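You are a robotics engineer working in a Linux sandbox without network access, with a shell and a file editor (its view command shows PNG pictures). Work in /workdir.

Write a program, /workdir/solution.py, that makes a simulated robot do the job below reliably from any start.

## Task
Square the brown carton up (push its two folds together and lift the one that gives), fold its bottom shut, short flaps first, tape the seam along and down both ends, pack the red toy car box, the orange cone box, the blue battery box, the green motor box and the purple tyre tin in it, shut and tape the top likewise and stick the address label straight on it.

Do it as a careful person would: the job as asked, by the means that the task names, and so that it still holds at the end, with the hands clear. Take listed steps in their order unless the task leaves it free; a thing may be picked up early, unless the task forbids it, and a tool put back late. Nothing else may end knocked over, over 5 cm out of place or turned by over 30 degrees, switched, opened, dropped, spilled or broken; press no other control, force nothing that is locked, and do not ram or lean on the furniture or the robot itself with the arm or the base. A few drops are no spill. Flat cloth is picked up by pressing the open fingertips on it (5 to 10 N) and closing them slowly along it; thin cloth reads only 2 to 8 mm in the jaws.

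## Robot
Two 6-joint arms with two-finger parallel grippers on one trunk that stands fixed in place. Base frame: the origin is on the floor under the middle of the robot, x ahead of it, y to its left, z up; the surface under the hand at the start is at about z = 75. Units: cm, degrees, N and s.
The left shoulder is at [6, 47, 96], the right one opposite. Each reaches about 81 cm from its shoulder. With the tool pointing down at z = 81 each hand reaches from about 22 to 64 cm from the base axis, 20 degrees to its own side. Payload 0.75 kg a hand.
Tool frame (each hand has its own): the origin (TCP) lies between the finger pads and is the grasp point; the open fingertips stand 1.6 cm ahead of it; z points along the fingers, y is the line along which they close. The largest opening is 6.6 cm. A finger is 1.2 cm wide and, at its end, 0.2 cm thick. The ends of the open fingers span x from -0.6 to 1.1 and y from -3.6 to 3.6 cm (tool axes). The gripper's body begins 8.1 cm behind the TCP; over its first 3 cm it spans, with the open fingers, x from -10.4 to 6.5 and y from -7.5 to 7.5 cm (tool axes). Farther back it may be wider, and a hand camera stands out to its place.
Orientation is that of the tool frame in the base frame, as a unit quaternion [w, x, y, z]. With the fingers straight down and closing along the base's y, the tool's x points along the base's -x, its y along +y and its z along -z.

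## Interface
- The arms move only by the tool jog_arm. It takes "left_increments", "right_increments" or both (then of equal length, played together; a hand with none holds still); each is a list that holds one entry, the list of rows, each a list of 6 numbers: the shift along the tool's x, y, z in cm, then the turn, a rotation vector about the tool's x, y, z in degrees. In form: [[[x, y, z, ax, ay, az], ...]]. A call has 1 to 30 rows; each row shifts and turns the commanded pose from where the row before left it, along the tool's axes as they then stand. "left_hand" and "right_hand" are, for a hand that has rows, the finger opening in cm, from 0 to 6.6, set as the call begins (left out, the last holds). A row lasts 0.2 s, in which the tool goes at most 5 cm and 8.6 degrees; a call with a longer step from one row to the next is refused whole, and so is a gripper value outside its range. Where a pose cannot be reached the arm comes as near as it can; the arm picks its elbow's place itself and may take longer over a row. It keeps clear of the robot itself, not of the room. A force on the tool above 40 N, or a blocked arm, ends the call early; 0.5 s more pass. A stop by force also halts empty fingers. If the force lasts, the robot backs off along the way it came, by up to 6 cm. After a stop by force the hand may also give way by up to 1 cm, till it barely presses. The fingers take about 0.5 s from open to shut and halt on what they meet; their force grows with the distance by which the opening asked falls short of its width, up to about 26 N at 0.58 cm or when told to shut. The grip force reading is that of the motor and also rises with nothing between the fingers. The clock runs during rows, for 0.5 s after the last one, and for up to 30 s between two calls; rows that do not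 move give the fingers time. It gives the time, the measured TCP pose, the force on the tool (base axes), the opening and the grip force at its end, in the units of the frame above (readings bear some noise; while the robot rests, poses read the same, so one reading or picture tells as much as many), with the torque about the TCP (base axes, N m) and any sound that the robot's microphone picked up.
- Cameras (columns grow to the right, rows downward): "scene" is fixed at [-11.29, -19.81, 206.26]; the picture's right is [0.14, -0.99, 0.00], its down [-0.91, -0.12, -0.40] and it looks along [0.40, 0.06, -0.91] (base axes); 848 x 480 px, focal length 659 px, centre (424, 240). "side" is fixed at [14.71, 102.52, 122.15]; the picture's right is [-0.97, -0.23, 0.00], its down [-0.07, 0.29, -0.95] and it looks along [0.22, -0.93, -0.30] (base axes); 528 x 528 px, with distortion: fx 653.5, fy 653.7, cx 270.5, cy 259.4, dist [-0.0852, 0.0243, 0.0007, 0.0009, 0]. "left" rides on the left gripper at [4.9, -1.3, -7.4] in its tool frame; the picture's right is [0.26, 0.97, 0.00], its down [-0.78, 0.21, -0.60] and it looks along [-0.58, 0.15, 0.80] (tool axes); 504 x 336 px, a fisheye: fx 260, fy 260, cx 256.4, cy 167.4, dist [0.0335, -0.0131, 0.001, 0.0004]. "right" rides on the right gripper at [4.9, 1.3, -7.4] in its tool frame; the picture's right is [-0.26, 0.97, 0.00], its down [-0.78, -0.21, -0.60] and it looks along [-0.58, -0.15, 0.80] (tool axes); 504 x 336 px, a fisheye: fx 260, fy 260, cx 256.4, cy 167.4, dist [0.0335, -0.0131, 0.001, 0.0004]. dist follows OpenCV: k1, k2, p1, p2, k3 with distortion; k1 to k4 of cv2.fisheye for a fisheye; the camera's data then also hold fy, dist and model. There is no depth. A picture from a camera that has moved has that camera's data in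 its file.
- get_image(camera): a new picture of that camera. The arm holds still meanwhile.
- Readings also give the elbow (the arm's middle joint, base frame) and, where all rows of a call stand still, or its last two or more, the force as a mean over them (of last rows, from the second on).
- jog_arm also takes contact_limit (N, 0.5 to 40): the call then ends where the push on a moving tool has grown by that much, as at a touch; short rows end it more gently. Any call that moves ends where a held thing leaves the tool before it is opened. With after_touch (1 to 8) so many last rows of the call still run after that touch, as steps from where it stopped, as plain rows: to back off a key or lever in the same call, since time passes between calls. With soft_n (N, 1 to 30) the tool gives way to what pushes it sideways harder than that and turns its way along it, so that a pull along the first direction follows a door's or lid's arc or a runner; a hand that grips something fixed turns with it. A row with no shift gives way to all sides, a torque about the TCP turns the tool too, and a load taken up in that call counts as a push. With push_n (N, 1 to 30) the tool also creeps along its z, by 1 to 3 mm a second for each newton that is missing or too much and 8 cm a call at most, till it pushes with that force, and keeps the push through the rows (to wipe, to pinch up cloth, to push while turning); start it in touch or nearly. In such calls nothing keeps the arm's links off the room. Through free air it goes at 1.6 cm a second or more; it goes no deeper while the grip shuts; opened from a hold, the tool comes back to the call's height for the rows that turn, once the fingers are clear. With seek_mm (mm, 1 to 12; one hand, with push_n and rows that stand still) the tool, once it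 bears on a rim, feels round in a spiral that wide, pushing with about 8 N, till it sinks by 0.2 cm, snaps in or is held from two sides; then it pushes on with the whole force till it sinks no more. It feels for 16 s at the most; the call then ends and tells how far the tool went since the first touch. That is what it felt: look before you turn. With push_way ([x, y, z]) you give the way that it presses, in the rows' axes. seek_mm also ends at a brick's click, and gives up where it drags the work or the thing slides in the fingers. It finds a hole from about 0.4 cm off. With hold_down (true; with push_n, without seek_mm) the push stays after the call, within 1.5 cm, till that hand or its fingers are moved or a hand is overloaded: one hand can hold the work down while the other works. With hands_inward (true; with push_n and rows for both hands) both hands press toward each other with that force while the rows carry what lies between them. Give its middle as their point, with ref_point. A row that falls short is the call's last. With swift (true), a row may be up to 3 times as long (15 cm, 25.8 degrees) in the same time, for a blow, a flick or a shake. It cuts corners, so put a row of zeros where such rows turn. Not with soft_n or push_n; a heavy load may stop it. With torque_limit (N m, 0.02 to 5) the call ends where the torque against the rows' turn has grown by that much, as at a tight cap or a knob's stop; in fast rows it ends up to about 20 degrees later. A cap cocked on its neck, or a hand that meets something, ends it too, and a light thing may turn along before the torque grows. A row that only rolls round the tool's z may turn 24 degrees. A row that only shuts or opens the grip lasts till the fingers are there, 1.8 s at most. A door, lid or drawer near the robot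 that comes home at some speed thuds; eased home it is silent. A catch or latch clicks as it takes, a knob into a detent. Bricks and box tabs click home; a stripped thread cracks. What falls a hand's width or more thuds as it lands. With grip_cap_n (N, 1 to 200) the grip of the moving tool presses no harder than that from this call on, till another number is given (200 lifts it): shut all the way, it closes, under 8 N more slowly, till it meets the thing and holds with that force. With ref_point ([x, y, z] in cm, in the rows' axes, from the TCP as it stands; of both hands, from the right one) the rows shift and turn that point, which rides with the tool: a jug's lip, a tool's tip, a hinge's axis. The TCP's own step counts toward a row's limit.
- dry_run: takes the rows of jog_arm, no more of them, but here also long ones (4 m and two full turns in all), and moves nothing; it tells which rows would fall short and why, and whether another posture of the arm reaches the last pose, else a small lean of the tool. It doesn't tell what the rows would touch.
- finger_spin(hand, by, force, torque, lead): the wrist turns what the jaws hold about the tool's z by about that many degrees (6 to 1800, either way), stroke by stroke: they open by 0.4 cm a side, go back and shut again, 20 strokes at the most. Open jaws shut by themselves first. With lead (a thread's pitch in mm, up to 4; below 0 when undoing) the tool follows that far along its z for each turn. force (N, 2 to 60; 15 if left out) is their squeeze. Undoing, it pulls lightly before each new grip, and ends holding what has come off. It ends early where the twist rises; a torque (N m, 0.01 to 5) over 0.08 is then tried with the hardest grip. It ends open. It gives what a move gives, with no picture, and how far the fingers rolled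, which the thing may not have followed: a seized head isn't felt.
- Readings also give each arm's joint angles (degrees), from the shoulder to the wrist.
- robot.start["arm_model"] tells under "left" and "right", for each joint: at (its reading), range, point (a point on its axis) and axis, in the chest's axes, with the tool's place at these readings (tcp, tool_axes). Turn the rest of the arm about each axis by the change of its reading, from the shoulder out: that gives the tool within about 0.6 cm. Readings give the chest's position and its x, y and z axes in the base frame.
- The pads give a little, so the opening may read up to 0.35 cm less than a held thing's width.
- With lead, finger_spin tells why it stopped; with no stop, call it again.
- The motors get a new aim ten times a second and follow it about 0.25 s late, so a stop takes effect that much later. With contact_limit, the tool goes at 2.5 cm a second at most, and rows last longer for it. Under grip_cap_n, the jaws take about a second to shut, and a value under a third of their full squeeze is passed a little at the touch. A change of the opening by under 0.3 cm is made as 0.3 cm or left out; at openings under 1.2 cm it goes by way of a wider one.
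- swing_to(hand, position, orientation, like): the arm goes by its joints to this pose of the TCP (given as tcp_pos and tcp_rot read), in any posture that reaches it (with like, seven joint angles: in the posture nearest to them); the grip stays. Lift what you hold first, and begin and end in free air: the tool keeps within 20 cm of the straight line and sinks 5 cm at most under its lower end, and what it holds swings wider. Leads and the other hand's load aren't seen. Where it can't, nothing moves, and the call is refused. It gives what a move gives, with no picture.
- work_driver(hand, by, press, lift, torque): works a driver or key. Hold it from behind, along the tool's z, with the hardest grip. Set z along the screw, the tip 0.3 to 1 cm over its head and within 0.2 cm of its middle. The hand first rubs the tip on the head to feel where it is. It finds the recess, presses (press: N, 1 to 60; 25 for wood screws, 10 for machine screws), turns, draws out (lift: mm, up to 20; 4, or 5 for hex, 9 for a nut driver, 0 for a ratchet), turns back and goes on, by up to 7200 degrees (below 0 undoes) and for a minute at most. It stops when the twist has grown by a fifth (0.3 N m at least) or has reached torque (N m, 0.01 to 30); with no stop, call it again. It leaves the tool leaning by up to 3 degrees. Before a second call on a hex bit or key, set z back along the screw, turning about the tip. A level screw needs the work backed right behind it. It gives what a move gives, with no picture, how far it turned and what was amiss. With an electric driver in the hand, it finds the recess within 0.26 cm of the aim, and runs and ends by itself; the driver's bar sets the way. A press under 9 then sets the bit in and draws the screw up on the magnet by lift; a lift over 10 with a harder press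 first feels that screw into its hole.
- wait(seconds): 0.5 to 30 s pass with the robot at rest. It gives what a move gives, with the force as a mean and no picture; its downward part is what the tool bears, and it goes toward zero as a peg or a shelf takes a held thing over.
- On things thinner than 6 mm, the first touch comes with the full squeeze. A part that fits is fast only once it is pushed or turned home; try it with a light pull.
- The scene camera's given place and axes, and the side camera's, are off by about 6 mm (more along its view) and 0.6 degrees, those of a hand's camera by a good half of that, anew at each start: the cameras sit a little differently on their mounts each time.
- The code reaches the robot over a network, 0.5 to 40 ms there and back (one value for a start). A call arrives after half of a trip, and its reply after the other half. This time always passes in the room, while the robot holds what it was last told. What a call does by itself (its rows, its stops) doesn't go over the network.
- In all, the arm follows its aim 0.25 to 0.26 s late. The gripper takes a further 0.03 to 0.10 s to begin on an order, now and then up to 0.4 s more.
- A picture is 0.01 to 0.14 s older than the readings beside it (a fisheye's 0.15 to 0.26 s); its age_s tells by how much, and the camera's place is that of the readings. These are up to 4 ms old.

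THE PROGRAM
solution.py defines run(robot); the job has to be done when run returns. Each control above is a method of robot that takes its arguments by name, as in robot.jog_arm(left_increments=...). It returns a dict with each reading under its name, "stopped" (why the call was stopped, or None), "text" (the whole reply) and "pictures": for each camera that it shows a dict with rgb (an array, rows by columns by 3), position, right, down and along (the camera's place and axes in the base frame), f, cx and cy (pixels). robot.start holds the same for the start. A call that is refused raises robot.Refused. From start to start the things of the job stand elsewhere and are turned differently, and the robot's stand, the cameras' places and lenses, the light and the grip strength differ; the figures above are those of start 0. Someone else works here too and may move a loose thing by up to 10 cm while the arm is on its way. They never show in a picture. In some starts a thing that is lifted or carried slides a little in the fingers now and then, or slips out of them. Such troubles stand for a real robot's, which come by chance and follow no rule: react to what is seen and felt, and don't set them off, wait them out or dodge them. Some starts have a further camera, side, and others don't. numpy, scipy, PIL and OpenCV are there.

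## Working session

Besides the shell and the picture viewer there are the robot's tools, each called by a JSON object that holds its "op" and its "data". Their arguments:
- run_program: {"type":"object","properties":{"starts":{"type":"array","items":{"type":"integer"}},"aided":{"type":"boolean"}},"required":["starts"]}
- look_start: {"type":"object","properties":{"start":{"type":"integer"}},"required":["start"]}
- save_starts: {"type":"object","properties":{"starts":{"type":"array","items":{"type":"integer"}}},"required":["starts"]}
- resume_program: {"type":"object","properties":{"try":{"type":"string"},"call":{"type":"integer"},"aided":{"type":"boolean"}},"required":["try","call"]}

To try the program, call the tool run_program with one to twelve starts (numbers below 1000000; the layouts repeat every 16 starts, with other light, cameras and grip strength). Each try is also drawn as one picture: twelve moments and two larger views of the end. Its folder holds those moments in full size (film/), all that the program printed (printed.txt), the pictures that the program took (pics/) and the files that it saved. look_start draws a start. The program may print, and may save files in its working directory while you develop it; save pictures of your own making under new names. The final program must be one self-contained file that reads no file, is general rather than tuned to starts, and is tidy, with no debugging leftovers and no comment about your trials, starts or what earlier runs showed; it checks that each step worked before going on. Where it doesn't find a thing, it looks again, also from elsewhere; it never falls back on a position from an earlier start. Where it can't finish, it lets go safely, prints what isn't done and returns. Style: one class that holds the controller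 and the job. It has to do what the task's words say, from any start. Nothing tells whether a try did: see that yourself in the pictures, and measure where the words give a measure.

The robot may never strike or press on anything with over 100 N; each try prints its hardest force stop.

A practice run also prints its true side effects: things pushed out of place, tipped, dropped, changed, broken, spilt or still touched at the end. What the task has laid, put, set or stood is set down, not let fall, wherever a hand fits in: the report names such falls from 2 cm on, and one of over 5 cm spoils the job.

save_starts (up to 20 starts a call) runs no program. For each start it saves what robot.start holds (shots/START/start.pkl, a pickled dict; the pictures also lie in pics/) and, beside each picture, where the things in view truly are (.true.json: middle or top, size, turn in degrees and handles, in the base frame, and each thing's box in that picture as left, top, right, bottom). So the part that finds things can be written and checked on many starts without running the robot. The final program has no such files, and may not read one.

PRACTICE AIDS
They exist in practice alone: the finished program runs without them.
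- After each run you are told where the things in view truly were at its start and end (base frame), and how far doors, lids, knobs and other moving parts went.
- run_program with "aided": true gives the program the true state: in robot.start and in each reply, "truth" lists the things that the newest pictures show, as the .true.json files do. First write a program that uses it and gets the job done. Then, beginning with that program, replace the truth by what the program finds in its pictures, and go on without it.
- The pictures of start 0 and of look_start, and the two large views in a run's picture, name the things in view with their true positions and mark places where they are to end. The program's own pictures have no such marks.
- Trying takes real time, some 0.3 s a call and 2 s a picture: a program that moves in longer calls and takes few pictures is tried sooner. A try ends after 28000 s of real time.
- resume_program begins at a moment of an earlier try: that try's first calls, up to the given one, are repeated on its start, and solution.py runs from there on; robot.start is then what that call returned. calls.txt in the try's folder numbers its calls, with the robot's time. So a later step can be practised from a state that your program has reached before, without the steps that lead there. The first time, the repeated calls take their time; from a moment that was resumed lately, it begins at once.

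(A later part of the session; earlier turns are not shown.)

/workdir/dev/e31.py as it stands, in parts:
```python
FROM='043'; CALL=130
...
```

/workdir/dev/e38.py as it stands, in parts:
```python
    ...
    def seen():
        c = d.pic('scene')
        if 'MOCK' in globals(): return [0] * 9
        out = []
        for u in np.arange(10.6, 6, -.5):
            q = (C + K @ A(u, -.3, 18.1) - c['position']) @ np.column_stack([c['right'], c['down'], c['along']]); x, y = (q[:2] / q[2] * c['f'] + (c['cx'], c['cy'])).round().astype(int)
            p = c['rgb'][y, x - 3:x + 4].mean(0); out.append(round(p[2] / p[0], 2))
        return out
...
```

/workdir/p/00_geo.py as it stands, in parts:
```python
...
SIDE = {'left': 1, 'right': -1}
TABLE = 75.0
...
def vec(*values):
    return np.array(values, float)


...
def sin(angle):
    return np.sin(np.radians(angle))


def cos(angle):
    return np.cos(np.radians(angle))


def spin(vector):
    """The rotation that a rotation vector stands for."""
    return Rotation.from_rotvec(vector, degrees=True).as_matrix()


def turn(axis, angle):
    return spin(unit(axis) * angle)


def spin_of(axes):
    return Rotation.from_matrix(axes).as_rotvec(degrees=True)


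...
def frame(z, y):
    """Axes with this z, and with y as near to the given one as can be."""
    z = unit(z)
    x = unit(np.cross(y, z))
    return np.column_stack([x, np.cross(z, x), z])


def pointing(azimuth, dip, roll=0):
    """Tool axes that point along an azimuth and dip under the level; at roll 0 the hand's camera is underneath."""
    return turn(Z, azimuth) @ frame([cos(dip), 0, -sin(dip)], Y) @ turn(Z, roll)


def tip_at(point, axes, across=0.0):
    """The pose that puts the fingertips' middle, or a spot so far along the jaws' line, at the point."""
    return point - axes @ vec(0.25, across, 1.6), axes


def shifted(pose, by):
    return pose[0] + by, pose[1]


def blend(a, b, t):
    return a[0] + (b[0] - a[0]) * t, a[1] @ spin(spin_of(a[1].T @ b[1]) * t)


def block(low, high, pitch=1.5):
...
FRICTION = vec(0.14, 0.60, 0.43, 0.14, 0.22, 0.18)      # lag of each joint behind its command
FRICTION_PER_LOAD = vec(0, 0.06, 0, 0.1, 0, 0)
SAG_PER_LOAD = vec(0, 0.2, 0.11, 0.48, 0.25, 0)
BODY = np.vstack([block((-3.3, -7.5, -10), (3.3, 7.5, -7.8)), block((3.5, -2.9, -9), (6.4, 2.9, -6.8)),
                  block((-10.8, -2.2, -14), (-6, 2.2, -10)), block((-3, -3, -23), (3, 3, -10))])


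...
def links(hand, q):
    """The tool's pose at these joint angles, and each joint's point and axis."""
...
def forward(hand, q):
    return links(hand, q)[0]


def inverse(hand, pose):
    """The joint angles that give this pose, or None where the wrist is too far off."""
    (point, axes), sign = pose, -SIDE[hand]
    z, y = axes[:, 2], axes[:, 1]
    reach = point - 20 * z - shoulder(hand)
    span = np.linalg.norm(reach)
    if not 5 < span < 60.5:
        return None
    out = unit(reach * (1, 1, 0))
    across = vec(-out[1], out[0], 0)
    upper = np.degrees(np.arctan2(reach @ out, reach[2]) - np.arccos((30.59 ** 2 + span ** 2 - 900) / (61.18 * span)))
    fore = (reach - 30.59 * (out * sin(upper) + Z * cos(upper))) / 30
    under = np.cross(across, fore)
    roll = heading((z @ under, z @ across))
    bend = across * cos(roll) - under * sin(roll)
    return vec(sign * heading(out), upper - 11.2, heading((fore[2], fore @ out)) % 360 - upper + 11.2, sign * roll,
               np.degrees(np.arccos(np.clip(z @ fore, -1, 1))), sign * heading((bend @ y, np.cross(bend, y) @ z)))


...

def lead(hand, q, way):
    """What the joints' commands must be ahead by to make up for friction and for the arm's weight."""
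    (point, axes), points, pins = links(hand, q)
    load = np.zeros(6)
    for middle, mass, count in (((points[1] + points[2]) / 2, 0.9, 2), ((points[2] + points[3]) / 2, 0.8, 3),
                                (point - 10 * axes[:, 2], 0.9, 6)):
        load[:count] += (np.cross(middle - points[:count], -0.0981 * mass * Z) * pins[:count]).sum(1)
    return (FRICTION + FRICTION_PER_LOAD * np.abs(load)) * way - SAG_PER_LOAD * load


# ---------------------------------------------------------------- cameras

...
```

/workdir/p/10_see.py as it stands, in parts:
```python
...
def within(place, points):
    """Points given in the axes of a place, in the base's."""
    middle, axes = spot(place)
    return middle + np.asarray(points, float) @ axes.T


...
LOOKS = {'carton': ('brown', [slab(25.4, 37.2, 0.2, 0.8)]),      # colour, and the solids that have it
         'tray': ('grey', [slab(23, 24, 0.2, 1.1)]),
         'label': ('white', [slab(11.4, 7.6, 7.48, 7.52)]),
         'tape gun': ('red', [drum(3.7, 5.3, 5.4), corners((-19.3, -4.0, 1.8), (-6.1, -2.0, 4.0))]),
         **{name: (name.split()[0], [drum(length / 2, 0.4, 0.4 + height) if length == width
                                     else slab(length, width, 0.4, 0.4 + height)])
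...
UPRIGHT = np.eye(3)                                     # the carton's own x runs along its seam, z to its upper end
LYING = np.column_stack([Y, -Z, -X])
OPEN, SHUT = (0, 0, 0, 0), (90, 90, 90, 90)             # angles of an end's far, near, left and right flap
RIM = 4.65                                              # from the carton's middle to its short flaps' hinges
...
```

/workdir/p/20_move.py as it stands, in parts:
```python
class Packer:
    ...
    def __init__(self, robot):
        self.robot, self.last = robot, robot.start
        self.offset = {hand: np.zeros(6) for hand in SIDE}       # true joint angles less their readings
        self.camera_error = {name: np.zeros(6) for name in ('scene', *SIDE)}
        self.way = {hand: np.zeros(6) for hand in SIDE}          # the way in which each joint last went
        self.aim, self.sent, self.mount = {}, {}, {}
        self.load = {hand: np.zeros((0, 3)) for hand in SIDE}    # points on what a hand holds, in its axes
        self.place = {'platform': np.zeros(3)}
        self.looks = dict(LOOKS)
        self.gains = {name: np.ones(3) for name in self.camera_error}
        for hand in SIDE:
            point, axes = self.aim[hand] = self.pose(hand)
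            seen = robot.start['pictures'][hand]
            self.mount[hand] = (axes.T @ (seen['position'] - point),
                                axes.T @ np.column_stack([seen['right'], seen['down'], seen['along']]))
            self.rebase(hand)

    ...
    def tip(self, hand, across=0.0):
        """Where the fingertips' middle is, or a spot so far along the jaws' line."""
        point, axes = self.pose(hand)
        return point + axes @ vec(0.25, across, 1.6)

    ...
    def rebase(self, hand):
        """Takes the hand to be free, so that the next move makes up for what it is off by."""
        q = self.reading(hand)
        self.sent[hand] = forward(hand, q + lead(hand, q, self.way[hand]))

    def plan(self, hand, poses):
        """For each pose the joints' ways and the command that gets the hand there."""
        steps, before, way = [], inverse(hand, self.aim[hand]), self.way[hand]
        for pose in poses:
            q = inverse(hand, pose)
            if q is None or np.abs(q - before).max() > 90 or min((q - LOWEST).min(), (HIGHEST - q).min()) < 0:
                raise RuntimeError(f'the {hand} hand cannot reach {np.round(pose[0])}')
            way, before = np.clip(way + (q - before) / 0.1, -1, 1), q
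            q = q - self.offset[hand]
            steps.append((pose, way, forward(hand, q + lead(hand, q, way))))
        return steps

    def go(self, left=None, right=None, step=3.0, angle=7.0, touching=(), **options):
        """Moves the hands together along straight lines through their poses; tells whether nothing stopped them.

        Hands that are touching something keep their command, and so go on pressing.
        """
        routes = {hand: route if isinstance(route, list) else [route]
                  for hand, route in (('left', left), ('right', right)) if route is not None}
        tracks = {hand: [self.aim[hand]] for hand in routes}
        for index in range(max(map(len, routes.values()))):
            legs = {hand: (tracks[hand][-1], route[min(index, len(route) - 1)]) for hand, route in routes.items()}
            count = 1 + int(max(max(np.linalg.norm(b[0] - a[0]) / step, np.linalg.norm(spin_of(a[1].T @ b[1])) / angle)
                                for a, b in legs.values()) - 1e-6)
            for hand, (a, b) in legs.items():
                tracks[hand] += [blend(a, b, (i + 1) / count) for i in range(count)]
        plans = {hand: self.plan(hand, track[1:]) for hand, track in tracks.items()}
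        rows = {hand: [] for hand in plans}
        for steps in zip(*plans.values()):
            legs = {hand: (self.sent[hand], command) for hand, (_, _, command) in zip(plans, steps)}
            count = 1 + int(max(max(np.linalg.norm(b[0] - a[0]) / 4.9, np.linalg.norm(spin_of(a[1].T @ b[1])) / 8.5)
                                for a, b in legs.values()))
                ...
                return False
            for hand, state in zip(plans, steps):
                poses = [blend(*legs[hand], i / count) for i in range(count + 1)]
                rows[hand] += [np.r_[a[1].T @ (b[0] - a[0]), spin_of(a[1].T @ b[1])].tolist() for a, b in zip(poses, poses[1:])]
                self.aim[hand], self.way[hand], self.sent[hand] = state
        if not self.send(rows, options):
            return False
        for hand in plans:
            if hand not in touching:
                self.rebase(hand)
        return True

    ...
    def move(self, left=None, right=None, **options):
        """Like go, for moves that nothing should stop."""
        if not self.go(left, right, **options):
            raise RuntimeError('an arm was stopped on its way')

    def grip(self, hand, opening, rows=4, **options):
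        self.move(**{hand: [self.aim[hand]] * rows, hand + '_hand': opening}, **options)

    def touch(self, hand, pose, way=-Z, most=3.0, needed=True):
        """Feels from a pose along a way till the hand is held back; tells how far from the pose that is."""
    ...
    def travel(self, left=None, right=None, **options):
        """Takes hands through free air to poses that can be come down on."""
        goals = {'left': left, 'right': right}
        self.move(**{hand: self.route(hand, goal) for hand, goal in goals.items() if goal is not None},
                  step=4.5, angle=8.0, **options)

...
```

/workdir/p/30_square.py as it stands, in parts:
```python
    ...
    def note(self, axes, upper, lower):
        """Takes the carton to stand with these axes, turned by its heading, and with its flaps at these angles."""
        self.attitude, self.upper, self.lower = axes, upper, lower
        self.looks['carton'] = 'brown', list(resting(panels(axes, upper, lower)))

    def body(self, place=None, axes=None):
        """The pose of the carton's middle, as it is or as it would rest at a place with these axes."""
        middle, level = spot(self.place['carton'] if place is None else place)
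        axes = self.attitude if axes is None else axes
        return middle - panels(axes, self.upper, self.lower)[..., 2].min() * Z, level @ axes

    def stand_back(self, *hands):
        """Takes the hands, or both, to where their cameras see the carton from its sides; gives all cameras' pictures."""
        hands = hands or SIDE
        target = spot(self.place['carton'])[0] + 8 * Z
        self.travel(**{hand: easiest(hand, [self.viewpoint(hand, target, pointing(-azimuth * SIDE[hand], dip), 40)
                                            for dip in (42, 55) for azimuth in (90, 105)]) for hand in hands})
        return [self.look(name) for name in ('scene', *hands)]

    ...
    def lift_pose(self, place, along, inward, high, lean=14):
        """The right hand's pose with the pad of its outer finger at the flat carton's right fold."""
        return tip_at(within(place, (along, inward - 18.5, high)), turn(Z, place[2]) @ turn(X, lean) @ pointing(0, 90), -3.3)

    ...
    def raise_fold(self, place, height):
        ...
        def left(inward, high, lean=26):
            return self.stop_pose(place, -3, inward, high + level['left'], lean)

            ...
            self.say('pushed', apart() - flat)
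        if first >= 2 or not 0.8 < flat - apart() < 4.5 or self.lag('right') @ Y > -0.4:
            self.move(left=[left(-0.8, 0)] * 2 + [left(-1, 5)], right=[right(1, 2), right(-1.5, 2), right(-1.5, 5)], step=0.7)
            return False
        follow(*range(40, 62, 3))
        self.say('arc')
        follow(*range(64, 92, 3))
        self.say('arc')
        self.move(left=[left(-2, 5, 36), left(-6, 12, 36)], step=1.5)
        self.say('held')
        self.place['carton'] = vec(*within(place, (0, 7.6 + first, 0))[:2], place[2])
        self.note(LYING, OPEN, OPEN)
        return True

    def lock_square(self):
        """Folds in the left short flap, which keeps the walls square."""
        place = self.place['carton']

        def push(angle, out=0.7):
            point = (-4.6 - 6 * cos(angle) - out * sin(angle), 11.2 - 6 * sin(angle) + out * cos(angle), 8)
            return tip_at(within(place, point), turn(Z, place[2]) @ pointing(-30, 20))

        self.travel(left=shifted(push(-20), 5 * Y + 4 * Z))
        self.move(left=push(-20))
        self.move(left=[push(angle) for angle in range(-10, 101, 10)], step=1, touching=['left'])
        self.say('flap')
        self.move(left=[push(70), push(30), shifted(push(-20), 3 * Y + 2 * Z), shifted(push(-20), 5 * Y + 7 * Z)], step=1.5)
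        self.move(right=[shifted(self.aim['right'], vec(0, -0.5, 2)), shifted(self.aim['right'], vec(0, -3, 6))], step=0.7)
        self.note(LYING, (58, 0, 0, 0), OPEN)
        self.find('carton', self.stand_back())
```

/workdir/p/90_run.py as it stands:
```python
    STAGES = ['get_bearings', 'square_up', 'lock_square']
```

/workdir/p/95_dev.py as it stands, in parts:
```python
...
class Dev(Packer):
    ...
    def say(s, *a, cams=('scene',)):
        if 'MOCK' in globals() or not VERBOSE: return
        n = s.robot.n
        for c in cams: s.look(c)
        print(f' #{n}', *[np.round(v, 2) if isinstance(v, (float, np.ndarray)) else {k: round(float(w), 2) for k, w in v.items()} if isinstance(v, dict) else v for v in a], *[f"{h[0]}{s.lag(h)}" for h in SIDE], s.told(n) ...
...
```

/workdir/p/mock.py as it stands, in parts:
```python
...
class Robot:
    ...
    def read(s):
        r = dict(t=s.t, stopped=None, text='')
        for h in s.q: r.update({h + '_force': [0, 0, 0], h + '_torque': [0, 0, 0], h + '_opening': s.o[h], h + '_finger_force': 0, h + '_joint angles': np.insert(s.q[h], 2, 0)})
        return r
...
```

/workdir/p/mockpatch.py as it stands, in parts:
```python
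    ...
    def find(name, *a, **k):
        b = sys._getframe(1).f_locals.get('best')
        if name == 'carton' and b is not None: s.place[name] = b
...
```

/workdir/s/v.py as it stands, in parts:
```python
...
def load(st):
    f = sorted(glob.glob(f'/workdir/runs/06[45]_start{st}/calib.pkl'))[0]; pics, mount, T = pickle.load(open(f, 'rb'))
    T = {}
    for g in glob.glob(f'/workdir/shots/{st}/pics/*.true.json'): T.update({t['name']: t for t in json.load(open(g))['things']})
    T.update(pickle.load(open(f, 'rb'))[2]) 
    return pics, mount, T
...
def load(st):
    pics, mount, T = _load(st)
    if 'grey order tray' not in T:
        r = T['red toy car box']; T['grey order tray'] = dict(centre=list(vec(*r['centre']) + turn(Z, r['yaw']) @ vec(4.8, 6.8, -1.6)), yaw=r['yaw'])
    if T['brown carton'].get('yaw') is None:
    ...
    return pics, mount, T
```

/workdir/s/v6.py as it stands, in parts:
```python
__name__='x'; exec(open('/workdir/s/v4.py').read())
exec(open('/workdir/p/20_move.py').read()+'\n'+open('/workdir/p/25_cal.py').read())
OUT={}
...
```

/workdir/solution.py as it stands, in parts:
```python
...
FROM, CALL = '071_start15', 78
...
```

{"op": "resume_program", "data": {"try": "071_start15", "call": 78, "aided": true}}

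```text
start 15: the program ran to its end; ended at 201 s after 26 calls; force stops 0; side effects: parcel back is still touched; picture: runs/072_start15/film.png
truly, at the start (base frame, cm): brown carton middle [43.4, -22.5, 75.2], turned -112.0 degrees; red toy car box middle [44.9, 7.0, 77.2], turned 96.0 degrees; brown carton inside top [39.2, -20.9, 82.8], turned -112.0 degrees; orange cone box middle [37.6, 5.8, 77.0], turned 96.0 degrees; blue battery box middle [30.4, 8.2, 77.2], turned 96.0 degrees; green motor box middle [35.3, 16.8, 76.9], turned 96.0 degrees; purple tyre tin middle [43.3, 18.1, 77.2], turned 96.0 degrees; address label middle [57.7, 2.5, 82.5], turned -87.0 degrees; brown carton left bottom flap middle [36.8, -16.1, 75.8], turned to 0.0 degrees (shut 90.0, open 0.0); brown carton front bottom flap middle [35.1, -19.2, 75.2], turned to 0.0 degrees (shut 90.0, open 0.0); brown carton left wall middle [44.7, -19.3, 75.8], turned to 2.0 degrees (shut 90.0, open 0.0); grey order tray middle [37.6, 11.0, 75.6], turned 96.0 degrees; brown carton back bottom flap middle [29.6, -33.2, 76.1], turned to 0.0 degrees (shut 90.0, open 0.0); brown carton left top flap middle [52.6, -22.4, 75.8], turned to 0.0 degrees (shut 90.0, open 0.0); brown carton back wall middle [37.8, -36.5, 76.1], turned to 178.0 degrees (shut 90.0, open 0.0); brown carton front top flap middle [51.6, -25.8, 75.2], turned to 0.0 degrees (shut 90.0, open 0.0)
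truly, at the end (base frame, cm): brown carton middle [43.0, -14.2, 75.2], turned -90.0 degrees; red toy car box middle [44.9, 7.0, 77.2], turned 96.0 degrees; brown carton inside top [38.5, -14.1, 82.8], turned -90.0 degrees; orange cone box middle [37.6, 5.8, 77.0], turned 96.0 degrees; blue battery box middle [30.4, 8.2, 77.2], turned 96.0 degrees; green motor box middle [35.3, 16.8, 76.9], turned 96.0 degrees; purple tyre tin middle [43.3, 18.1, 77.2], turned 96.0 degrees; address label middle [57.7, 2.5, 82.5], turned -87.0 degrees; brown carton right bottom flap middle [34.4, -32.0, 78.3], turned to 0.1 degrees (shut 90.0, open 0.0); brown carton back wall middle [42.9, -27.8, 81.8], turned to 155.5 degrees (shut 90.0, open 0.0); brown carton back bottom flap middle [34.0, -27.8, 81.8], turned to 0.0 degrees (shut 90.0, open 0.0); brown carton right top flap middle [51.4, -32.1, 78.3], turned to -0.0 degrees (shut 90.0, open 0.0); brown carton back top flap middle [51.8, -27.9, 81.8], turned to 0.0 degrees (shut 90.0, open 0.0); grey order tray middle [37.6, 11.0, 75.6], turned 96.0 degrees; red tape gun middle [49.5, -53.7, 77.9], turned -4.0 degrees; brown carton left wall middle [43.0, -9.9, 78.7], turned to 24.5 degrees (shut 90.0, open 0.0)
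truly, parts that move: brown carton left bottom flap turns from 90 (shut) to 0 (open) degrees: 0 at the start, 0 to 0 on the way, 0 at the end; brown carton front bottom flap turns from 90 (shut) to 0 (open) degrees: 0 at the start, 0 to 1 on the way, 1 at the end; brown carton left wall turns from 90 (shut) to 0 (open) degrees: 2 at the start, 2 to 105.8 on the way, 24.5 at the end; brown carton back bottom flap turns from 90 (shut) to 0 (open) degrees: 0 at the start, 0 to 0 on the way, 0 at the end; brown carton left top flap turns from 90 (shut) to 0 (open) degrees: 0 at the start, 0 to 0 on the way, 0 at the end; brown carton back wall turns from 90 (shut) to 0 (open) degrees: 178 at the start, 74.2 to 178 on the way, 155.5 at the end; brown carton front top flap turns from 90 (shut) to 0 (open) degrees: 0 at the start, 0 to 0.1 on the way, 0.1 at the end; brown carton right bottom flap turns from 90 (shut) to 0 (open) degrees: -0 at the start, -0 to 0.1 on the way, 0.1 at the end
 #81 over 105 l[-0.1  0.   0.1] r[0.6 0.2 1.3] C[42.7, -17.3, 75.2] -87.0 t0 lw=106 rw=106
 #83 back 77 l[-0.1  0.1  0.2] r[ 0.8 -0.3  1.4] C[42.7, -17.3, 75.2] -87.0 t0 lw=76
 #85 free l[-0.2  0.1  0.2] r[ 0.2 -0.1  0.1] C[42.5, -16.2, 75.2] -89.0 t0 lw=48
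 #89 over 118 l[-0.1  0.2  0.3] r[0.1 0.  0.1] C[42.7, -15.2, 75.2] -90.0 t0 lw=38 rw=38
 #91 back 90 l[-0.2  0.2  0.4] r[-0.   0.1 -0.1] C[42.7, -15.2, 75.2] -90.0 t0 lw=38 rw=38
 #93 free l[-0.2  0.2  0.4] r[-0.   0.1 -0. ] C[42.7, -15.2, 75.2] -90.0 t0 lw=38 rw=38
 #97 over 130 l[-0.2  0.2  0.6] r[ 0.1 -0.2  0.2] C[42.9, -14.5, 75.2] -90.0 t0 lw=30
 #99 back 102 l[-0.2  0.2  0.6] r[ 0.  -0.1 -0. ] C[42.9, -14.5, 75.2] -90.0 t0 lw=30 rw=30
 #101 free l[-0.2  0.2  0.7] r[-0.1 -0.1 -0. ] C[42.9, -14.5, 75.2] -90.0 t0 lw=30 rw=30
== exp #104 t=201
```

```bash
cd /workdir
cat dev/e31.py dev/e26.py | cut -c1-300; cat runs/043*/printed.txt | cut -c1-120 | grep -v "^#" | head -20; cat runs/048*/printed.txt | cut -c1-120 | grep -v "^#" | head -20
```

```text
FROM='043'; CALL=130
def run(robot):
    d = Bot(robot); C, K = d.stand(A(40.6, -11.2, 75), np.eye(3)); zh = 17.35
    H = lambda u, z, v=-3.2, t=12: tipped(C + K @ A(u, v, zh + z), K @ turn(X, t) @ turn(Y, -12) @ turn(Z, -90) @ DOWN, 6.6, 1)
    def B(h, v, z, el, u=5, az=75): s = SIDE[h]; return tipped(C + K @ A(u, s * v, zh + .45 + z), K @ aim(-s * az, el, 180))
    d.go(right=H(4.8, -2.0), ang=3, touch='r', quiet=False); d.tr('side')
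    L = lambda *a: B('left', *a)
    d.to('left', tipped(C + K @ A(-15, 16, zh + 16), K @ aim(-50, 30, -90))); d.to('left', L(14, 13, 5), 0)
    d.go(left=L(7, 10.5, 0)); d.pic('left')
    for w in ([L(5, 8.3, 0), L(3.1, 7.6, 0)], [L(1.3, 6.6, 0)], [L(0, 5.2, 3)], [L(0, 3.2, 10)], [L(.7, 1.2, 18), L(.7, .3, 22)]):
        d.go(left=w, step=.6, touch='l', quiet=False); d.tr('side')
    d.pic('left')
    d.go(right=[H(4.3, 3), H(3.5, 12, -3.5, 4), H(3, 16, -10, 4)], step=2); d.tr('side')
    d.go(left=[L(.7, 3, 18), L(0, 6, 10), L(2, 10, 10), L(10, 14, 10)], step=1); C, K = d.stand(C, K)
    R = lambda *a: B('right', *a, u=0, az=70)
    d.to('right', up(R(12, 13, 20), 6), 0); d.go(right=R(7, 10.5, 0)); d.pic('right')
    for w in ([R(5, 8.8, 0), R(3.1, 8.2, 0)], [R(1.3, 7.2, 0)], [R(0.3, 5.8, 3)], [R(0.5, 3.8, 10)], [R(.9, 1.8, 18), R(.9, .8, 22)]):
        d.go(right=w, step=.6, touch='r', quiet=False); d.tr('side')
    d.go(right=[R(.9, 3, 18), R(.3, 6, 10), R(2, 10, 10), R(12, 14, 10)], step=1); C, K = d.stand(C, K)
    P = lambda v, z: B('left', v, z, 22, -2)
    d.go(left=P(-3, 8)); d.go(left=P(-3, -1), step=.6, touch='l', quiet=False); d.tr('side'); d.pic('left'); d.tr('scene')
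FROM='038'; CALL=118
def run(robot):
    d = Bot(robot); C, K = d.stand(A(40.6, -11.2, 75), np.eye(3)); zh = 17.35
    R = K @ turn(Y, -12) @ turn(Z, -90) @ DOWN
    H = lambda u, z, v=-3.2: tipped(C + K @ A(u, v, zh + z), R, 6.6, 1)
    B = lambda v, z, el=0, u=8: tipped(C + K @ A(u, v, zh + .45 + z), K @ aim(-75, el))
    S = lambda u, z: tipped(C + K @ A(u, 1, zh + z), K @ aim(-20, 42, -90))
    d.to('right', H(6.2, 14), 6.6); d.to('left', S(-17, 17), 0); d.go(left=S(-13, 6))
    d.go(left=S(-7.8, 4)); d.go(left=S(-7.5, -.8), step=1, touch='l', quiet=False); d.tr('side')
    d.go(right=H(6, 5)); d.go(right=H(4.8, -2.4), step=.8, touch='r', quiet=False); d.tr('side')
    d.go(left=[S(-9, 1.5), S(-14, 4), S(-17, 9)], step=1.5); d.tr('side')
    d.to('left', tipped(C + K @ A(-15, 16, zh + 14), K @ aim(-50, 20))); d.to('left', B(13, 12), 0)
    d.go(left=B(6, 11)); d.go(left=B(6, 7.6), step=1, touch='l', quiet=False)
    for w in (B(2.5, 6.8), B(.5, 4.8, 5)):
        d.go(left=w, step=.7, touch='l', quiet=False); T = d.tr('side')
    if 'MOCK' not in globals() and np.linalg.norm(d.err('left')) > 3: return
    d.go(right=[H(4, 5), H(2, 13)], step=2); d.tr('side')
    d.go(left=[B(-.5, 2.5, 20), B(1.5, -1, 38)], step=.7, touch='l', quiet=False)
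    C, K = d.stand(C, K); D = lambda v, z, el=0: tipped(C + K @ A(-3, -v, zh + .45 + z), K @ aim(75, el))
    d.to('right', up(H(2, 13, -12), 8)); d.to('right', D(12, 18), 0); d.go(right=D(6, 11)); d.go(right=D(6, 7.6), step=1, touch='r', quiet=False)
    for w in ([D(2.5, 6.8), D(.5, 4.8, 5)], [D(-.5, 2.5, 20), D(1.5, -.5, 38)]):
        d.go(right=w, step=.7, touch='r', quiet=False); T = d.tr('side')
    d.go(right=D(7, 9, 38), left=B(7, 9, 38)); d.tr('side')
   [119] ([40.2, -3.5, 87.6], -177.0, 90) fb=-1 lb=76 rb=58 rw=87 
   [125] ([40.1, -3.6, 87.6], -178.0, 90) bb=-1 fb=-1 lb=76 rb=99 rw=87 
   [128] ([40.1, -3.6, 87.6], -178.0, 90) bb=-1 fb=-1 lb=102 rb=103 rw=87 
   [130] ([40.0, -3.5, 87.6], -178.0, 90) bb=-1 fb=-1 lb=106 rb=103 rw=87 
   [136] ([40.6, -3.9, 87.6], 180.0, 90) bb=-1 bt=4 fb=18 lb=108 rb=96 rw=87 
   [138] ([40.9, -3.8, 87.6], 178.0, 90) bb=-1 bt=4 fb=31 lb=108 rb=96 rw=88 
   [140] ([40.9, -3.4, 87.6], 178.0, 90) bb=-1 fb=36 lb=88 rb=82 rw=87 
   [142] ([40.0, -0.1, 87.6], 179.0, 90) bb=-1 fb=89 ft=6 lb=90 rb=90 
   [149] ([39.5, -1.0, 87.6], -179.0, 90) bb=63 fb=90 lb=90 rb=90 rw=87 
   [151] ([39.1, -1.7, 87.6], -174.0, 90) bb=73 fb=90 lb=90 rb=90 rw=87 
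   [153] ([36.1, -3.7, 87.6], -154.0, 90) bb=37 fb=53 lb=89 rb=88 rw=87 
   [131] ([40.0, -3.5, 87.6], -178.0, 90) bb=-1 fb=-1 lb=106 rb=103 rw=87 
   [136] ([40.3, -4.4, 87.6], -177.0, 90) bb=-1 bt=5 fb=27 lb=108 rb=96 rw=87 
   [139] ([40.4, -4.6, 87.6], -179.0, 90) bb=-1 fb=55 lb=89 rb=86 rw=87 
   [142] ([40.4, -4.7, 87.6], -179.0, 90) bb=-1 fb=56 lb=89 rb=86 rw=87 
   [145] ([37.7, -7.9, 89.1], 173.0, 89) bb=-1 fb=40 ft=-8 lb=88 rb=83 rw=88 
   [147] ([37.9, -9.1, 88.6], 168.0, 90) bb=-1 fb=46 ft=-10 lb=88 rb=86 rw=89 
   [149] ([36.8, -11.0, 87.6], 158.0, 90) bb=-1 fb=28 ft=-2 lb=88 rb=80 rw=87 
   [155] ([36.4, -9.2, 87.7], 162.0, 90) fb=28 lb=88 rb=79 rw=87 
   [157] ([36.7, -5.3, 87.2], 164.0, 88) bb=19 fb=18 lb=81 rb=81 rw=90 
   [160] ([36.7, -5.6, 87.3], 164.0, 89) bb=27 fb=22 lb=84 rb=83 rw=90 
   [163] ([36.3, -7.0, 87.6], 164.0, 90) bb=43 fb=22 lb=87 rb=86 rw=90 
   SHORT t: 212.8
left_tcp_pos: [33.3, -21.44, 99.72]
left_tcp_rot: [0.439, 0.586, 0.537, -0.419]
left_force: [3.3, -7.5, 34.4]
left_torque: [2.71, -0.23, -0.57]
left_opening: 0.0
left_finger_force: 25.7
left_joint angles: [60.6, 50.5, 0.0, 50.0, -102.4, -30.2, 91.5]
left_elbow: [19.21, 23.49, 110.49]
```

```bash
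cd /workdir; ls runs/06[0-2]*/*.pkl runs/04[89]*/*.pkl; grep -n "def save" -A6 dev/core.py | cut -c1-260; python - <<'E'
import pickle,glob
f=sorted(glob.glob('/workdir/runs/061*/*.pkl'))[0]; L=pickle.load(open(f,'rb')); k=sorted(L)[-1]; print(f,len(L),{a:str(b)[:80] for a,b in L[k].items()})
E
```

```text
runs/048_start11/cmd.pkl
runs/049_start11/cmd.pkl
runs/060_start11/cmd.pkl
runs/061_start11/cmd.pkl
runs/062_start11/cmd.pkl
26:    def save(s):
27-        import copy
28-        s.log[s.last['t']] = copy.deepcopy({k: getattr(s, k) for k in ('n', 'way', 'aim', 'qa', 'cmd', 'mem')}); s.log[s.last['t']]['read'] = {k: v for k, v in s.last.items() if k not in ('pictures', 'truth', 'arm_model')}; s.dump()
29-    def dump(s):
30-        if 'MOCK' not in globals(): pickle.dump(s.log, open('cmd.pkl', 'wb'))
31-    def to(s, h, pose, o=None):
32-        t = [between(s.aim[h], pose, k / 20) for k in range(1, 21)]
/workdir/runs/061_start11/cmd.pkl 82 {'n': '221', 'way': "{'left': array([-1.,  1.,  1.,  1., -1., -1.]), 'right': array([-1.,  1., -1., -", 'aim': "{'left': (array([ 37.32927236, -16.36557206,  89.30363317]), array([[ 6.31832657", 'qa': "{'left': array([57.74754987, 49.81989462, 64.67337886, 78.21810156, 21.95415027,", 'cmd': "{'left': (array([ 37.6145036 , -16.37709344,  90.32118097]), array([[ 0.05910804", 'mem': '{}', 'read': '{\'stopped\': None, \'text\': "t: 268.4\\nleft_tcp_pos: [37.86, -16.93, 94.01]\\nleft_', 'T': "{'brown carton': {'name': 'brown carton', 'centre': [41.6, -8.6, 87.6], 'size': "}
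```

```bash
cd /workdir; cat > s/stiff.py <<'E'
import pickle,glob,numpy as np
np.set_printoptions(precision=2,suppress=True,linewidth=200)
g={}; exec(open('/workdir/p/00_geo.py').read(),g)
D=[];seen=set()
for f in glob.glob('/workdir/runs/0[3-6]*/cmd.pkl'):
    for t,e in pickle.load(open(f,'rb')).items():
        if 'read' not in e or e['read'].get('stopped'): continue
        r=e['read']
        for h in g['SIDE']:
            q=np.delete(np.array(r[h+'_joint angles'],float),2); key=(h,*q)
            if key in seen or q[4]<10: continue
            seen.add(key); qc=g['inverse'](h,e['cmd'][h])
            if qc is None or np.abs(qc-q).max()>15: continue
            (p,R),P,A=g['links'](h,q); F=np.array(r[h+'_force']); T=np.array(r[h+'_torque'])
            tau=(np.cross(p-P,F)/100*A).sum(1)+A@T
            D.append(np.r_[h=='left',qc-q-g['lead'](h,q,0),tau])
D=np.array(D); print(len(D))
for side in (1,0):
    d=D[D[:,0]==side]
    for j in range(6):
        x,y=d[:,7+j],d[:,1+j]; w=np.ones(len(x))
        for _ in range(5):
            c=np.polyfit(x,y,1,w=w); e=y-np.polyval(c,x); w=1/(1+(e/(3*np.median(np.abs(e))))**2)
        print(side,j,'deg/Nm',c,'mad',np.median(np.abs(e)).round(2),'range',x.min().round(1),x.max().round(1),'p10/90',np.percentile(x,[25,75]))
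E
python s/stiff.py
```

```text
544
1 0 deg/Nm [-0.   -0.01] mad 0.13 range -2.1 2.8 p10/90 [-0.31  0.39]
1 1 deg/Nm [-0.33 -0.04] mad 0.6 range -15.4 3.8 p10/90 [-1.16  0.84]
1 2 deg/Nm [-0.18 -0.03] mad 0.16 range -10.0 3.4 p10/90 [-2.31  0.87]
1 3 deg/Nm [-0.47 -0.05] mad 0.2 range -0.6 1.7 p10/90 [-0.08  0.35]
1 4 deg/Nm [0.05 0.04] mad 0.22 range -2.9 2.8 p10/90 [-0.65  0.53]
1 5 deg/Nm [-0.95  0.06] mad 0.19 range -0.2 0.1 p10/90 [-0.02  0.02]
0 0 deg/Nm [-0.11  0.09] mad 0.2 range -4.1 4.4 p10/90 [-0.85  0.38]
0 1 deg/Nm [-0.32  0.16] mad 0.69 range -10.5 4.9 p10/90 [-0.11  1.71]
0 2 deg/Nm [-0.21  0.21] mad 0.26 range -6.3 4.8 p10/90 [-1.34  2.18]
0 3 deg/Nm [-0.04  0.04] mad 0.19 range -2.0 2.2 p10/90 [-0.55  0.16]
0 4 deg/Nm [ 0.04 -0.04] mad 0.26 range -3.5 7.7 p10/90 [-1.16  1.  ]
0 5 deg/Nm [-3.02  0.05] mad 0.25 range -1.1 1.2 p10/90 [-0.02  0.09]
```

```bash
cd /workdir; cat >> s/stiff.py <<'E'
import cv2
im=np.full((640,960,3),255,'uint8')
for j in range(6):
    x,y=D[:,7+j],D[:,1+j]; sx,sy=150/np.abs(x).max(),150/np.abs(y).max(); o=np.array([160+320*(j%3),160+320*(j//3)])
    for a,b,l in zip(x,y,D[:,0]): cv2.circle(im,tuple((o+[a*sx,-b*sy]).astype(int)),2,(255,0,0) if l else (0,0,255),-1)
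    cv2.putText(im,f'J{j} tau {np.abs(x).max():.1f} lag {np.abs(y).max():.1f}',tuple(o-[150,140]),0,.5,(0,0,0))
cv2.imwrite('/workdir/v/a.png',im)
E
python s/stiff.py >/dev/null
```

```text
(no output)
```

View /workdir/v/a.png

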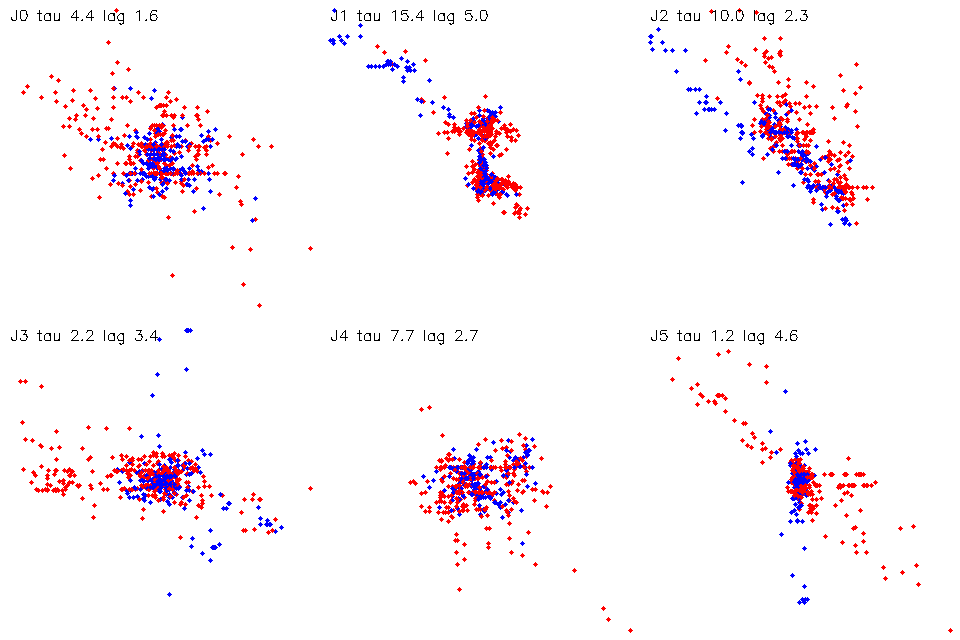

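```bash
cd /workdir; python - <<'E'
s=open('p/00_geo.py').read()
s=s.replace("""SAG_PER_LOAD = vec(0, 0.2, 0.11, 0.48, 0.25, 0)
""","""SAG_PER_LOAD = vec(0, 0.2, 0.11, 0.48, 0.25, 0)
GIVE = vec(0.3, 0.3, 0.2, 0.8, 0.6, 3.3)                # how far each joint gives way to a torque of 1 N m
TIP = vec(0.25, 0, 1.6)                                 # the middle of the fingertips, in the tool's axes
""")
a=s.index('def lead('); b=s.index('# ---------------------------------------------------------------- cameras')
s=s[:a]+'''def lead(hand, q, way, forces=()):
    """What the joints' commands must be ahead by, against friction and weight and to exert forces at points of the tool."""
    (point, axes), points, pins = links(hand, q)

    def torques(where, force):
        return (np.cross(where - points, force / 100) * pins).sum(1)

    load = sum(torques(middle, -9.81 * mass * Z) * (np.arange(6) < count)
               for middle, mass, count in (((points[1] + points[2]) / 2, 0.9, 2), ((points[2] + points[3]) / 2, 0.8, 3),
                                           (point - 10 * axes[:, 2], 0.9, 6)))
    return ((FRICTION + FRICTION_PER_LOAD * np.abs(load)) * way - SAG_PER_LOAD * load
            + GIVE * sum(torques(point + axes @ where, force) for where, force in forces))


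'''+s[b:]
s=s.replace("return point - axes @ vec(0.25, across, 1.6), axes","return point - axes @ (TIP + across * Y), axes")
s=s.replace("""def shifted(pose, by):
    return pose[0] + by, pose[1]
""","""def shifted(pose, by):
    return pose[0] + by, pose[1]


def pushing(pose, force):
    \"\"\"The pose together with the force that the hand is to exert there.\"\"\"
    return pose[0], pose[1], np.asarray(force, float)
""")
s=s.replace("""    (point, axes), sign = pose, -SIDE[hand]
""","""    (point, axes), sign = pose[:2], -SIDE[hand]
""")
s=s.replace("""def blend(a, b, t):
    return a[0] + (b[0] - a[0]) * t, a[1] @ spin(spin_of(a[1].T @ b[1]) * t)
""","""def blend(a, b, t):
    force = sum(share * pose[2] for share, pose in ((1 - t, a), (t, b)) if len(pose) > 2) + np.zeros(3)
    return a[0] + (b[0] - a[0]) * t, a[1] @ spin(spin_of(a[1].T @ b[1]) * t), force
""")
open('p/00_geo.py','w').write(s)

s=open('p/20_move.py').read()
s=s.replace("return point + axes @ vec(0.25, across, 1.6)","return point + axes @ (TIP + across * Y)")
s=s.replace("""        self.place = {'platform'""","""        self.weight = {hand: [] for hand in SIDE}                # where and with what force it bears that
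        self.contact = dict.fromkeys(SIDE, TIP)                  # where it exerts forces
        self.place = {'platform'""")
s=s.replace("forward(hand, q + lead(hand, q, self.way[hand]))","forward(hand, q + lead(hand, q, self.way[hand], self.weight[hand]))")
s=s.replace("""            steps.append((pose, way, forward(hand, q + lead(hand, q, way))))""","""            forces = [*self.weight[hand], (self.contact[hand], pose[2])]
            steps.append((pose, way, forward(hand, q + lead(hand, q, way, forces))))""")
s=s.replace("""        Hands that are touching something keep their command, and so go on pressing.""","""        Hands that push, or are touching something, keep their command, and so go on pressing.""")
s=s.replace("""            if hand not in touching:
""","""            if hand not in touching and not self.aim[hand][2].any():
""")
s=s.replace("""            count = 1 + int(max(max(np.linalg.norm(b[0] - a[0]) / step, np.linalg.norm(spin_of(a[1].T @ b[1])) / angle)
                                for a, b in legs.values()) - 1e-6)""","""            count = 1 + int(max(max(np.linalg.norm(b[0] - a[0]) / step, np.linalg.norm(spin_of(a[1].T @ b[1])) / angle,
                                    np.linalg.norm(blend(a, b, 1)[2] - blend(a, b, 0)[2]) / 3)
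                                for a, b in legs.values()) - 1e-6)""")
open('p/20_move.py','w').write(s)

s=open('p/30_square.py').read()
s=s.replace('''    def stand_back(''','''    def at(self, along, across, high):
        """The point so far along the carton's seam, across it and above its upper short flaps' hinges."""
        middle, axes = self.body()
        return middle + axes @ vec(along, across, RIM + high)

    def finger(self, point, axes, across=0.0):
        """The pose for a fingertip at such a point, with tool axes given in the carton's."""
        return tip_at(self.at(*point), self.body()[1] @ axes, across)

    def stand_back(''')
s=s.replace("""        self.move(left=[left(-2, 5, 36), left(-6, 12, 36)], step=1.5)
        self.say('held')
""","""        top = vec(*self.tip('right', 3.3)[:2], TABLE + 15.75 + level['right'])
        self.move(right=pushing(tip_at(top, turn(Z, place[2]) @ turn(X, -4) @ DOWN, 3.3), (0, 2, -17)), angle=2)
        self.move(left=[left(-2, 5, 36), left(-6, 12, 36)], step=1.5)
        self.say('held')
""")
s=s.replace("@ pointing(0, 90)","@ DOWN")
a=s.index('    def lock_square(')
s=s[:a]+'''    def lock_square(self):
        """Folds in the left short flap, which keeps the walls square."""
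        place = self.place['carton']

        def push(angle, out=0.5):
            point = (-4.65 - 5.5 * cos(angle) - out * sin(angle), 11.3 - 5.5 * sin(angle) + out * cos(angle), 8)
            return tip_at(within(place, point), turn(Z, place[2]) @ pointing(-30, 20))

        self.travel(left=shifted(push(-20), 5 * Y + 4 * Z))
        self.move(left=push(-20))
        self.move(left=[pushing(push(angle), np.interp(angle, (0, 35), (0, 4)) * vec(sin(angle), -cos(angle), 0))
                        for angle in range(-10, 101, 10)], step=1)
        self.say('flap')
        self.move(left=[push(70), push(30, 1.5), shifted(push(-20), 3 * Y + 2 * Z), shifted(push(-20), 5 * Y + 7 * Z)], step=1.5)
        self.move(right=[shifted(self.aim['right'], up * Z) for up in (0, 1, 6)], step=1)
        self.note(LYING, (58, 0, 0, 0), OPEN)
        self.find('carton', self.stand_back())

'''
open('p/30_square.py','w').write(s)
s=open('p/00_geo.py').read()
s=s.replace('''def tip_at(''','''DOWN = pointing(0, 90)


def tip_at(''')
open('p/00_geo.py','w').write(s)
open('p/35_flaps.py','w').write('''    # ------------------------------------------------------------ moving the carton by a flap

    def on_flap(self, body, back=0.0):
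        """The right hand's pose with its jaws round the upper right flap of a carton so placed, or so far back."""
        grasp = frame((0.36, 0, -1), Y)
        return body[0] + body[1] @ (vec(1, -7.7, 10.6) - back * grasp[:, 2]), body[1] @ grasp

    def take_flap(self):
        self.travel(right=shifted(self.on_flap(self.body(), 6), 1.5 * Z), right_hand=6.6)
        self.move(right=[shifted(self.on_flap(self.body(), 1.5), 1.0 * Z), self.on_flap(self.body())], step=1.5)
        self.grip('right', 0, touching=['right'], grip_cap_n=200)

    def leave_flap(self):
        self.move(right=self.on_flap(self.body()), touching=['right'])
        self.grip('right', 4)
        self.move(right=self.on_flap(self.body(), 6))

    def course(self, place, tip=0, yaw=0, lift=2.0):
        """The poses by which the carton goes to a place just above the table, tipped forward and turned on the way."""
        poses, start = [], self.place['carton']
        for t in np.linspace(0, 1, 13):
            axes = turn(Z, yaw * np.interp(t, (0.3, 1), (0, 1))) @ turn(Y, tip * np.interp(t, (0, 0.7), (0, 1))) @ self.attitude
            poses.append(shifted(self.body(start + t * (place - start), axes), lift * Z))
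        self.place['carton'] = place
        self.note(axes, self.upper, self.lower)
        return poses + [self.body()]

    def bench(self):
        """The place at which both hands can work on the carton's upper end."""
        tray = within(self.place['tray'], LOOKS['tray'][1][0])[:, 1].min()
        return vec(max(42, self.place['table'][0] + 12), min(-12, tray - 14), -4)

    def stand_up(self):
        """Stands the lying carton on its far end, with its seam away from the robot."""
        self.take_flap()
        self.say('taken')
        self.move(right=[self.on_flap(body) for body in self.course(self.bench(), 90, -90)], step=1.5, angle=5, touching=['right'])
        self.move(right=pushing(self.aim['right'], -8 * Z))
        self.say('stood')
        self.travel(left=self.on_near_flap(-25, 5))
        self.move(left=[self.on_near_flap(angle) for angle in range(-20, 101, 10)], step=1)
        self.say('near flap')
        self.move(left=[self.on_near_flap(60, 1), self.on_near_flap(10, 5), self.on_near_flap(0, 8)], step=1.5)
        self.leave_flap()
        self.note(UPRIGHT, (58, 58, 0, 0), OPEN)

    # ------------------------------------------------------------ folding an end shut

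    def on_near_flap(self, angle, off=0.0):
        """The left hand's pose with its shut fingers on the near short flap at this angle, or so far off it."""
        radius, out = np.interp(angle, (30, 100), (5.2, 3.9)), 0.3 + off
        pose = self.finger((-11.3 + radius * sin(angle) - out * cos(angle), np.interp(angle, (40, 90), (-0.5, 1)),
                            radius * cos(angle) + out * sin(angle)), pointing(-20, 42, -90))
        force = 0 if off else np.interp(angle, (0, 35), (0, 4))
        return pushing(pose, self.body()[1] @ (force * vec(cos(angle), 0, -sin(angle))))

    def on_far_flap(self, angle, lean=0):
        """The right hand's pose with the farther of its open fingers on the far short flap at this angle."""
        radius = np.interp(angle, (30, 95), (5.5, 6.6))
        pose = self.finger((11.3 - radius * sin(angle) + 0.3 * cos(angle), np.interp(angle, (40, 90), (-1.5, -3.2)),
                            radius * cos(angle) + 0.2 * sin(angle)), turn(X, lean) @ turn(Y, -12) @ turn(Z, -90) @ DOWN, 3.3)
        return pushing(pose, self.body()[1] @ (np.interp(angle, (0, 35, 105), (0, 4, 6)) * vec(-cos(angle), 0, -sin(angle))))

    def on_long_flap(self, hand, angle, force=0.0, up=0.0):
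        """The pose with the flank of the shut fingers on the edge of the hand's long flap, bearing down on it."""
        side, level = SIDE[hand], self.body()[1]
        axes = level @ pointing(-78 * side, np.interp(angle, (55, 85), (15, 26)), 180)
        edge = self.at(5 if hand == 'left' else 0, side * 7.7 * (1 - sin(angle)), 0.45 + 7.7 * cos(angle) + 0.17 * sin(angle) + up)
        return pushing((edge - axes @ vec(-1.2, 0, -0.4), axes), -force * Z)

    def fold_shut(self):
        """Folds the upper end's short flaps in and holds them down till a long flap is over them; creases both long flaps."""
        def crease(hand, first, last):
            self.move(**{hand: [self.on_long_flap(hand, angle, np.interp(angle, (35, 60, 85), (8.5, 6, 5.5)))
                                for angle in range(first, last + 1, 5)]}, step=0.7)

        def let_go(hand):
            self.move(**{hand: [self.on_long_flap(hand, angle, np.interp(angle, (45, 80), (0, 4))) for angle in range(80, 34, -5)]
                         + [self.on_long_flap(hand, 20, up=3), shifted(self.on_long_flap(hand, 0, up=6), 4 * SIDE[hand] * Y)]}, step=1.5)

        self.find('carton', self.stand_back())
        self.travel(left=self.on_near_flap(-25, 3), right=shifted(self.on_far_flap(-20), 6 * Z), left_hand=0, right_hand=6.6)
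        self.move(left=self.on_near_flap(-20), right=self.on_far_flap(-20))
        self.move(left=[self.on_near_flap(min(angle + max(angle - 50, 0) / 3, 102)) for angle in range(-15, 106, 8)],
                  right=[self.on_far_flap(angle) for angle in range(-15, 106, 8)], step=1)
        self.say('short flaps')
        self.move(left=[self.on_near_flap(90, 1.5), self.on_near_flap(30, 5), self.on_near_flap(20, 9)],
                  right=self.on_far_flap(104, 12), step=1.5, angle=3)
        self.say('wedged')
        self.travel(left=self.on_long_flap('left', 0, up=3))
        self.move(left=self.on_long_flap('left', 0), step=1)
        crease('left', 0, 40)
        self.say('left 40')
        wedge = self.aim['right'][:2]
        self.move(right=[shifted(wedge, self.body()[1] @ by) for by in ((-0.3, 0, 1), (-0.5, 0, 5), (-1.3, -1, 14), (-2, -7, 18))], step=2)
        self.say('out')
        crease('left', 45, 85)
        self.say('left 85')
        let_go('left')
        self.note(UPRIGHT, (90, 90, 45, 0), self.lower)
        self.find('carton', self.stand_back())
        self.travel(right=self.on_long_flap('right', 0, up=3), right_hand=0)
        self.move(right=self.on_long_flap('right', 0), step=1)
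        crease('right', 0, 40)
        self.say('right 40')
        crease('right', 45, 85)
        self.say('right 85')
        let_go('right')
        self.note(UPRIGHT, (90, 90, 45, 45), self.lower)
        self.find('carton', self.stand_back())

''')
open('p/90_run.py','w').write("    STAGES = ['get_bearings', 'square_up', 'lock_square', 'stand_up', 'fold_shut']\n")
E
p/b; python p/mock.py
```

```text
0 FAIL fold_shut 61 the left hand cannot reach [ 26. -15. 103.]
12 FAIL fold_shut 57 the right hand cannot reach [ 56. -14. 104.]
15 FAIL fold_shut 65 the left hand cannot reach [ 47. -17.  95.]
park           lim=((19.0,r,4,12),11) arms=((5.5,12),9) room=((13.6,l,12,tabl),7) speed=((-7.2,r,12),11)
square_up      lim=((13.4,l,1,778),15) arms=((14.2,809),2) room=((-0.3,r,2,tape),2) speed=((-10.0,r,746),1)
lock_square    lim=((5.8,l,5,829),11) arms=((8.2,826),1) room=((0.5,l,826,plat),11) speed=((-10.1,l,832),0)
stand_up       lim=((2.5,l,5,873),1) arms=((3.2,874),12) room=((0.8,r,843,plat),11) speed=((-11.8,r,870),15)
fold_shut      lim=((-99.0,l,923),15) arms=((1.7,907),1) room=((2.9,r,915,tabl),2) speed=((-15.2,l,923),15)
time 190
```

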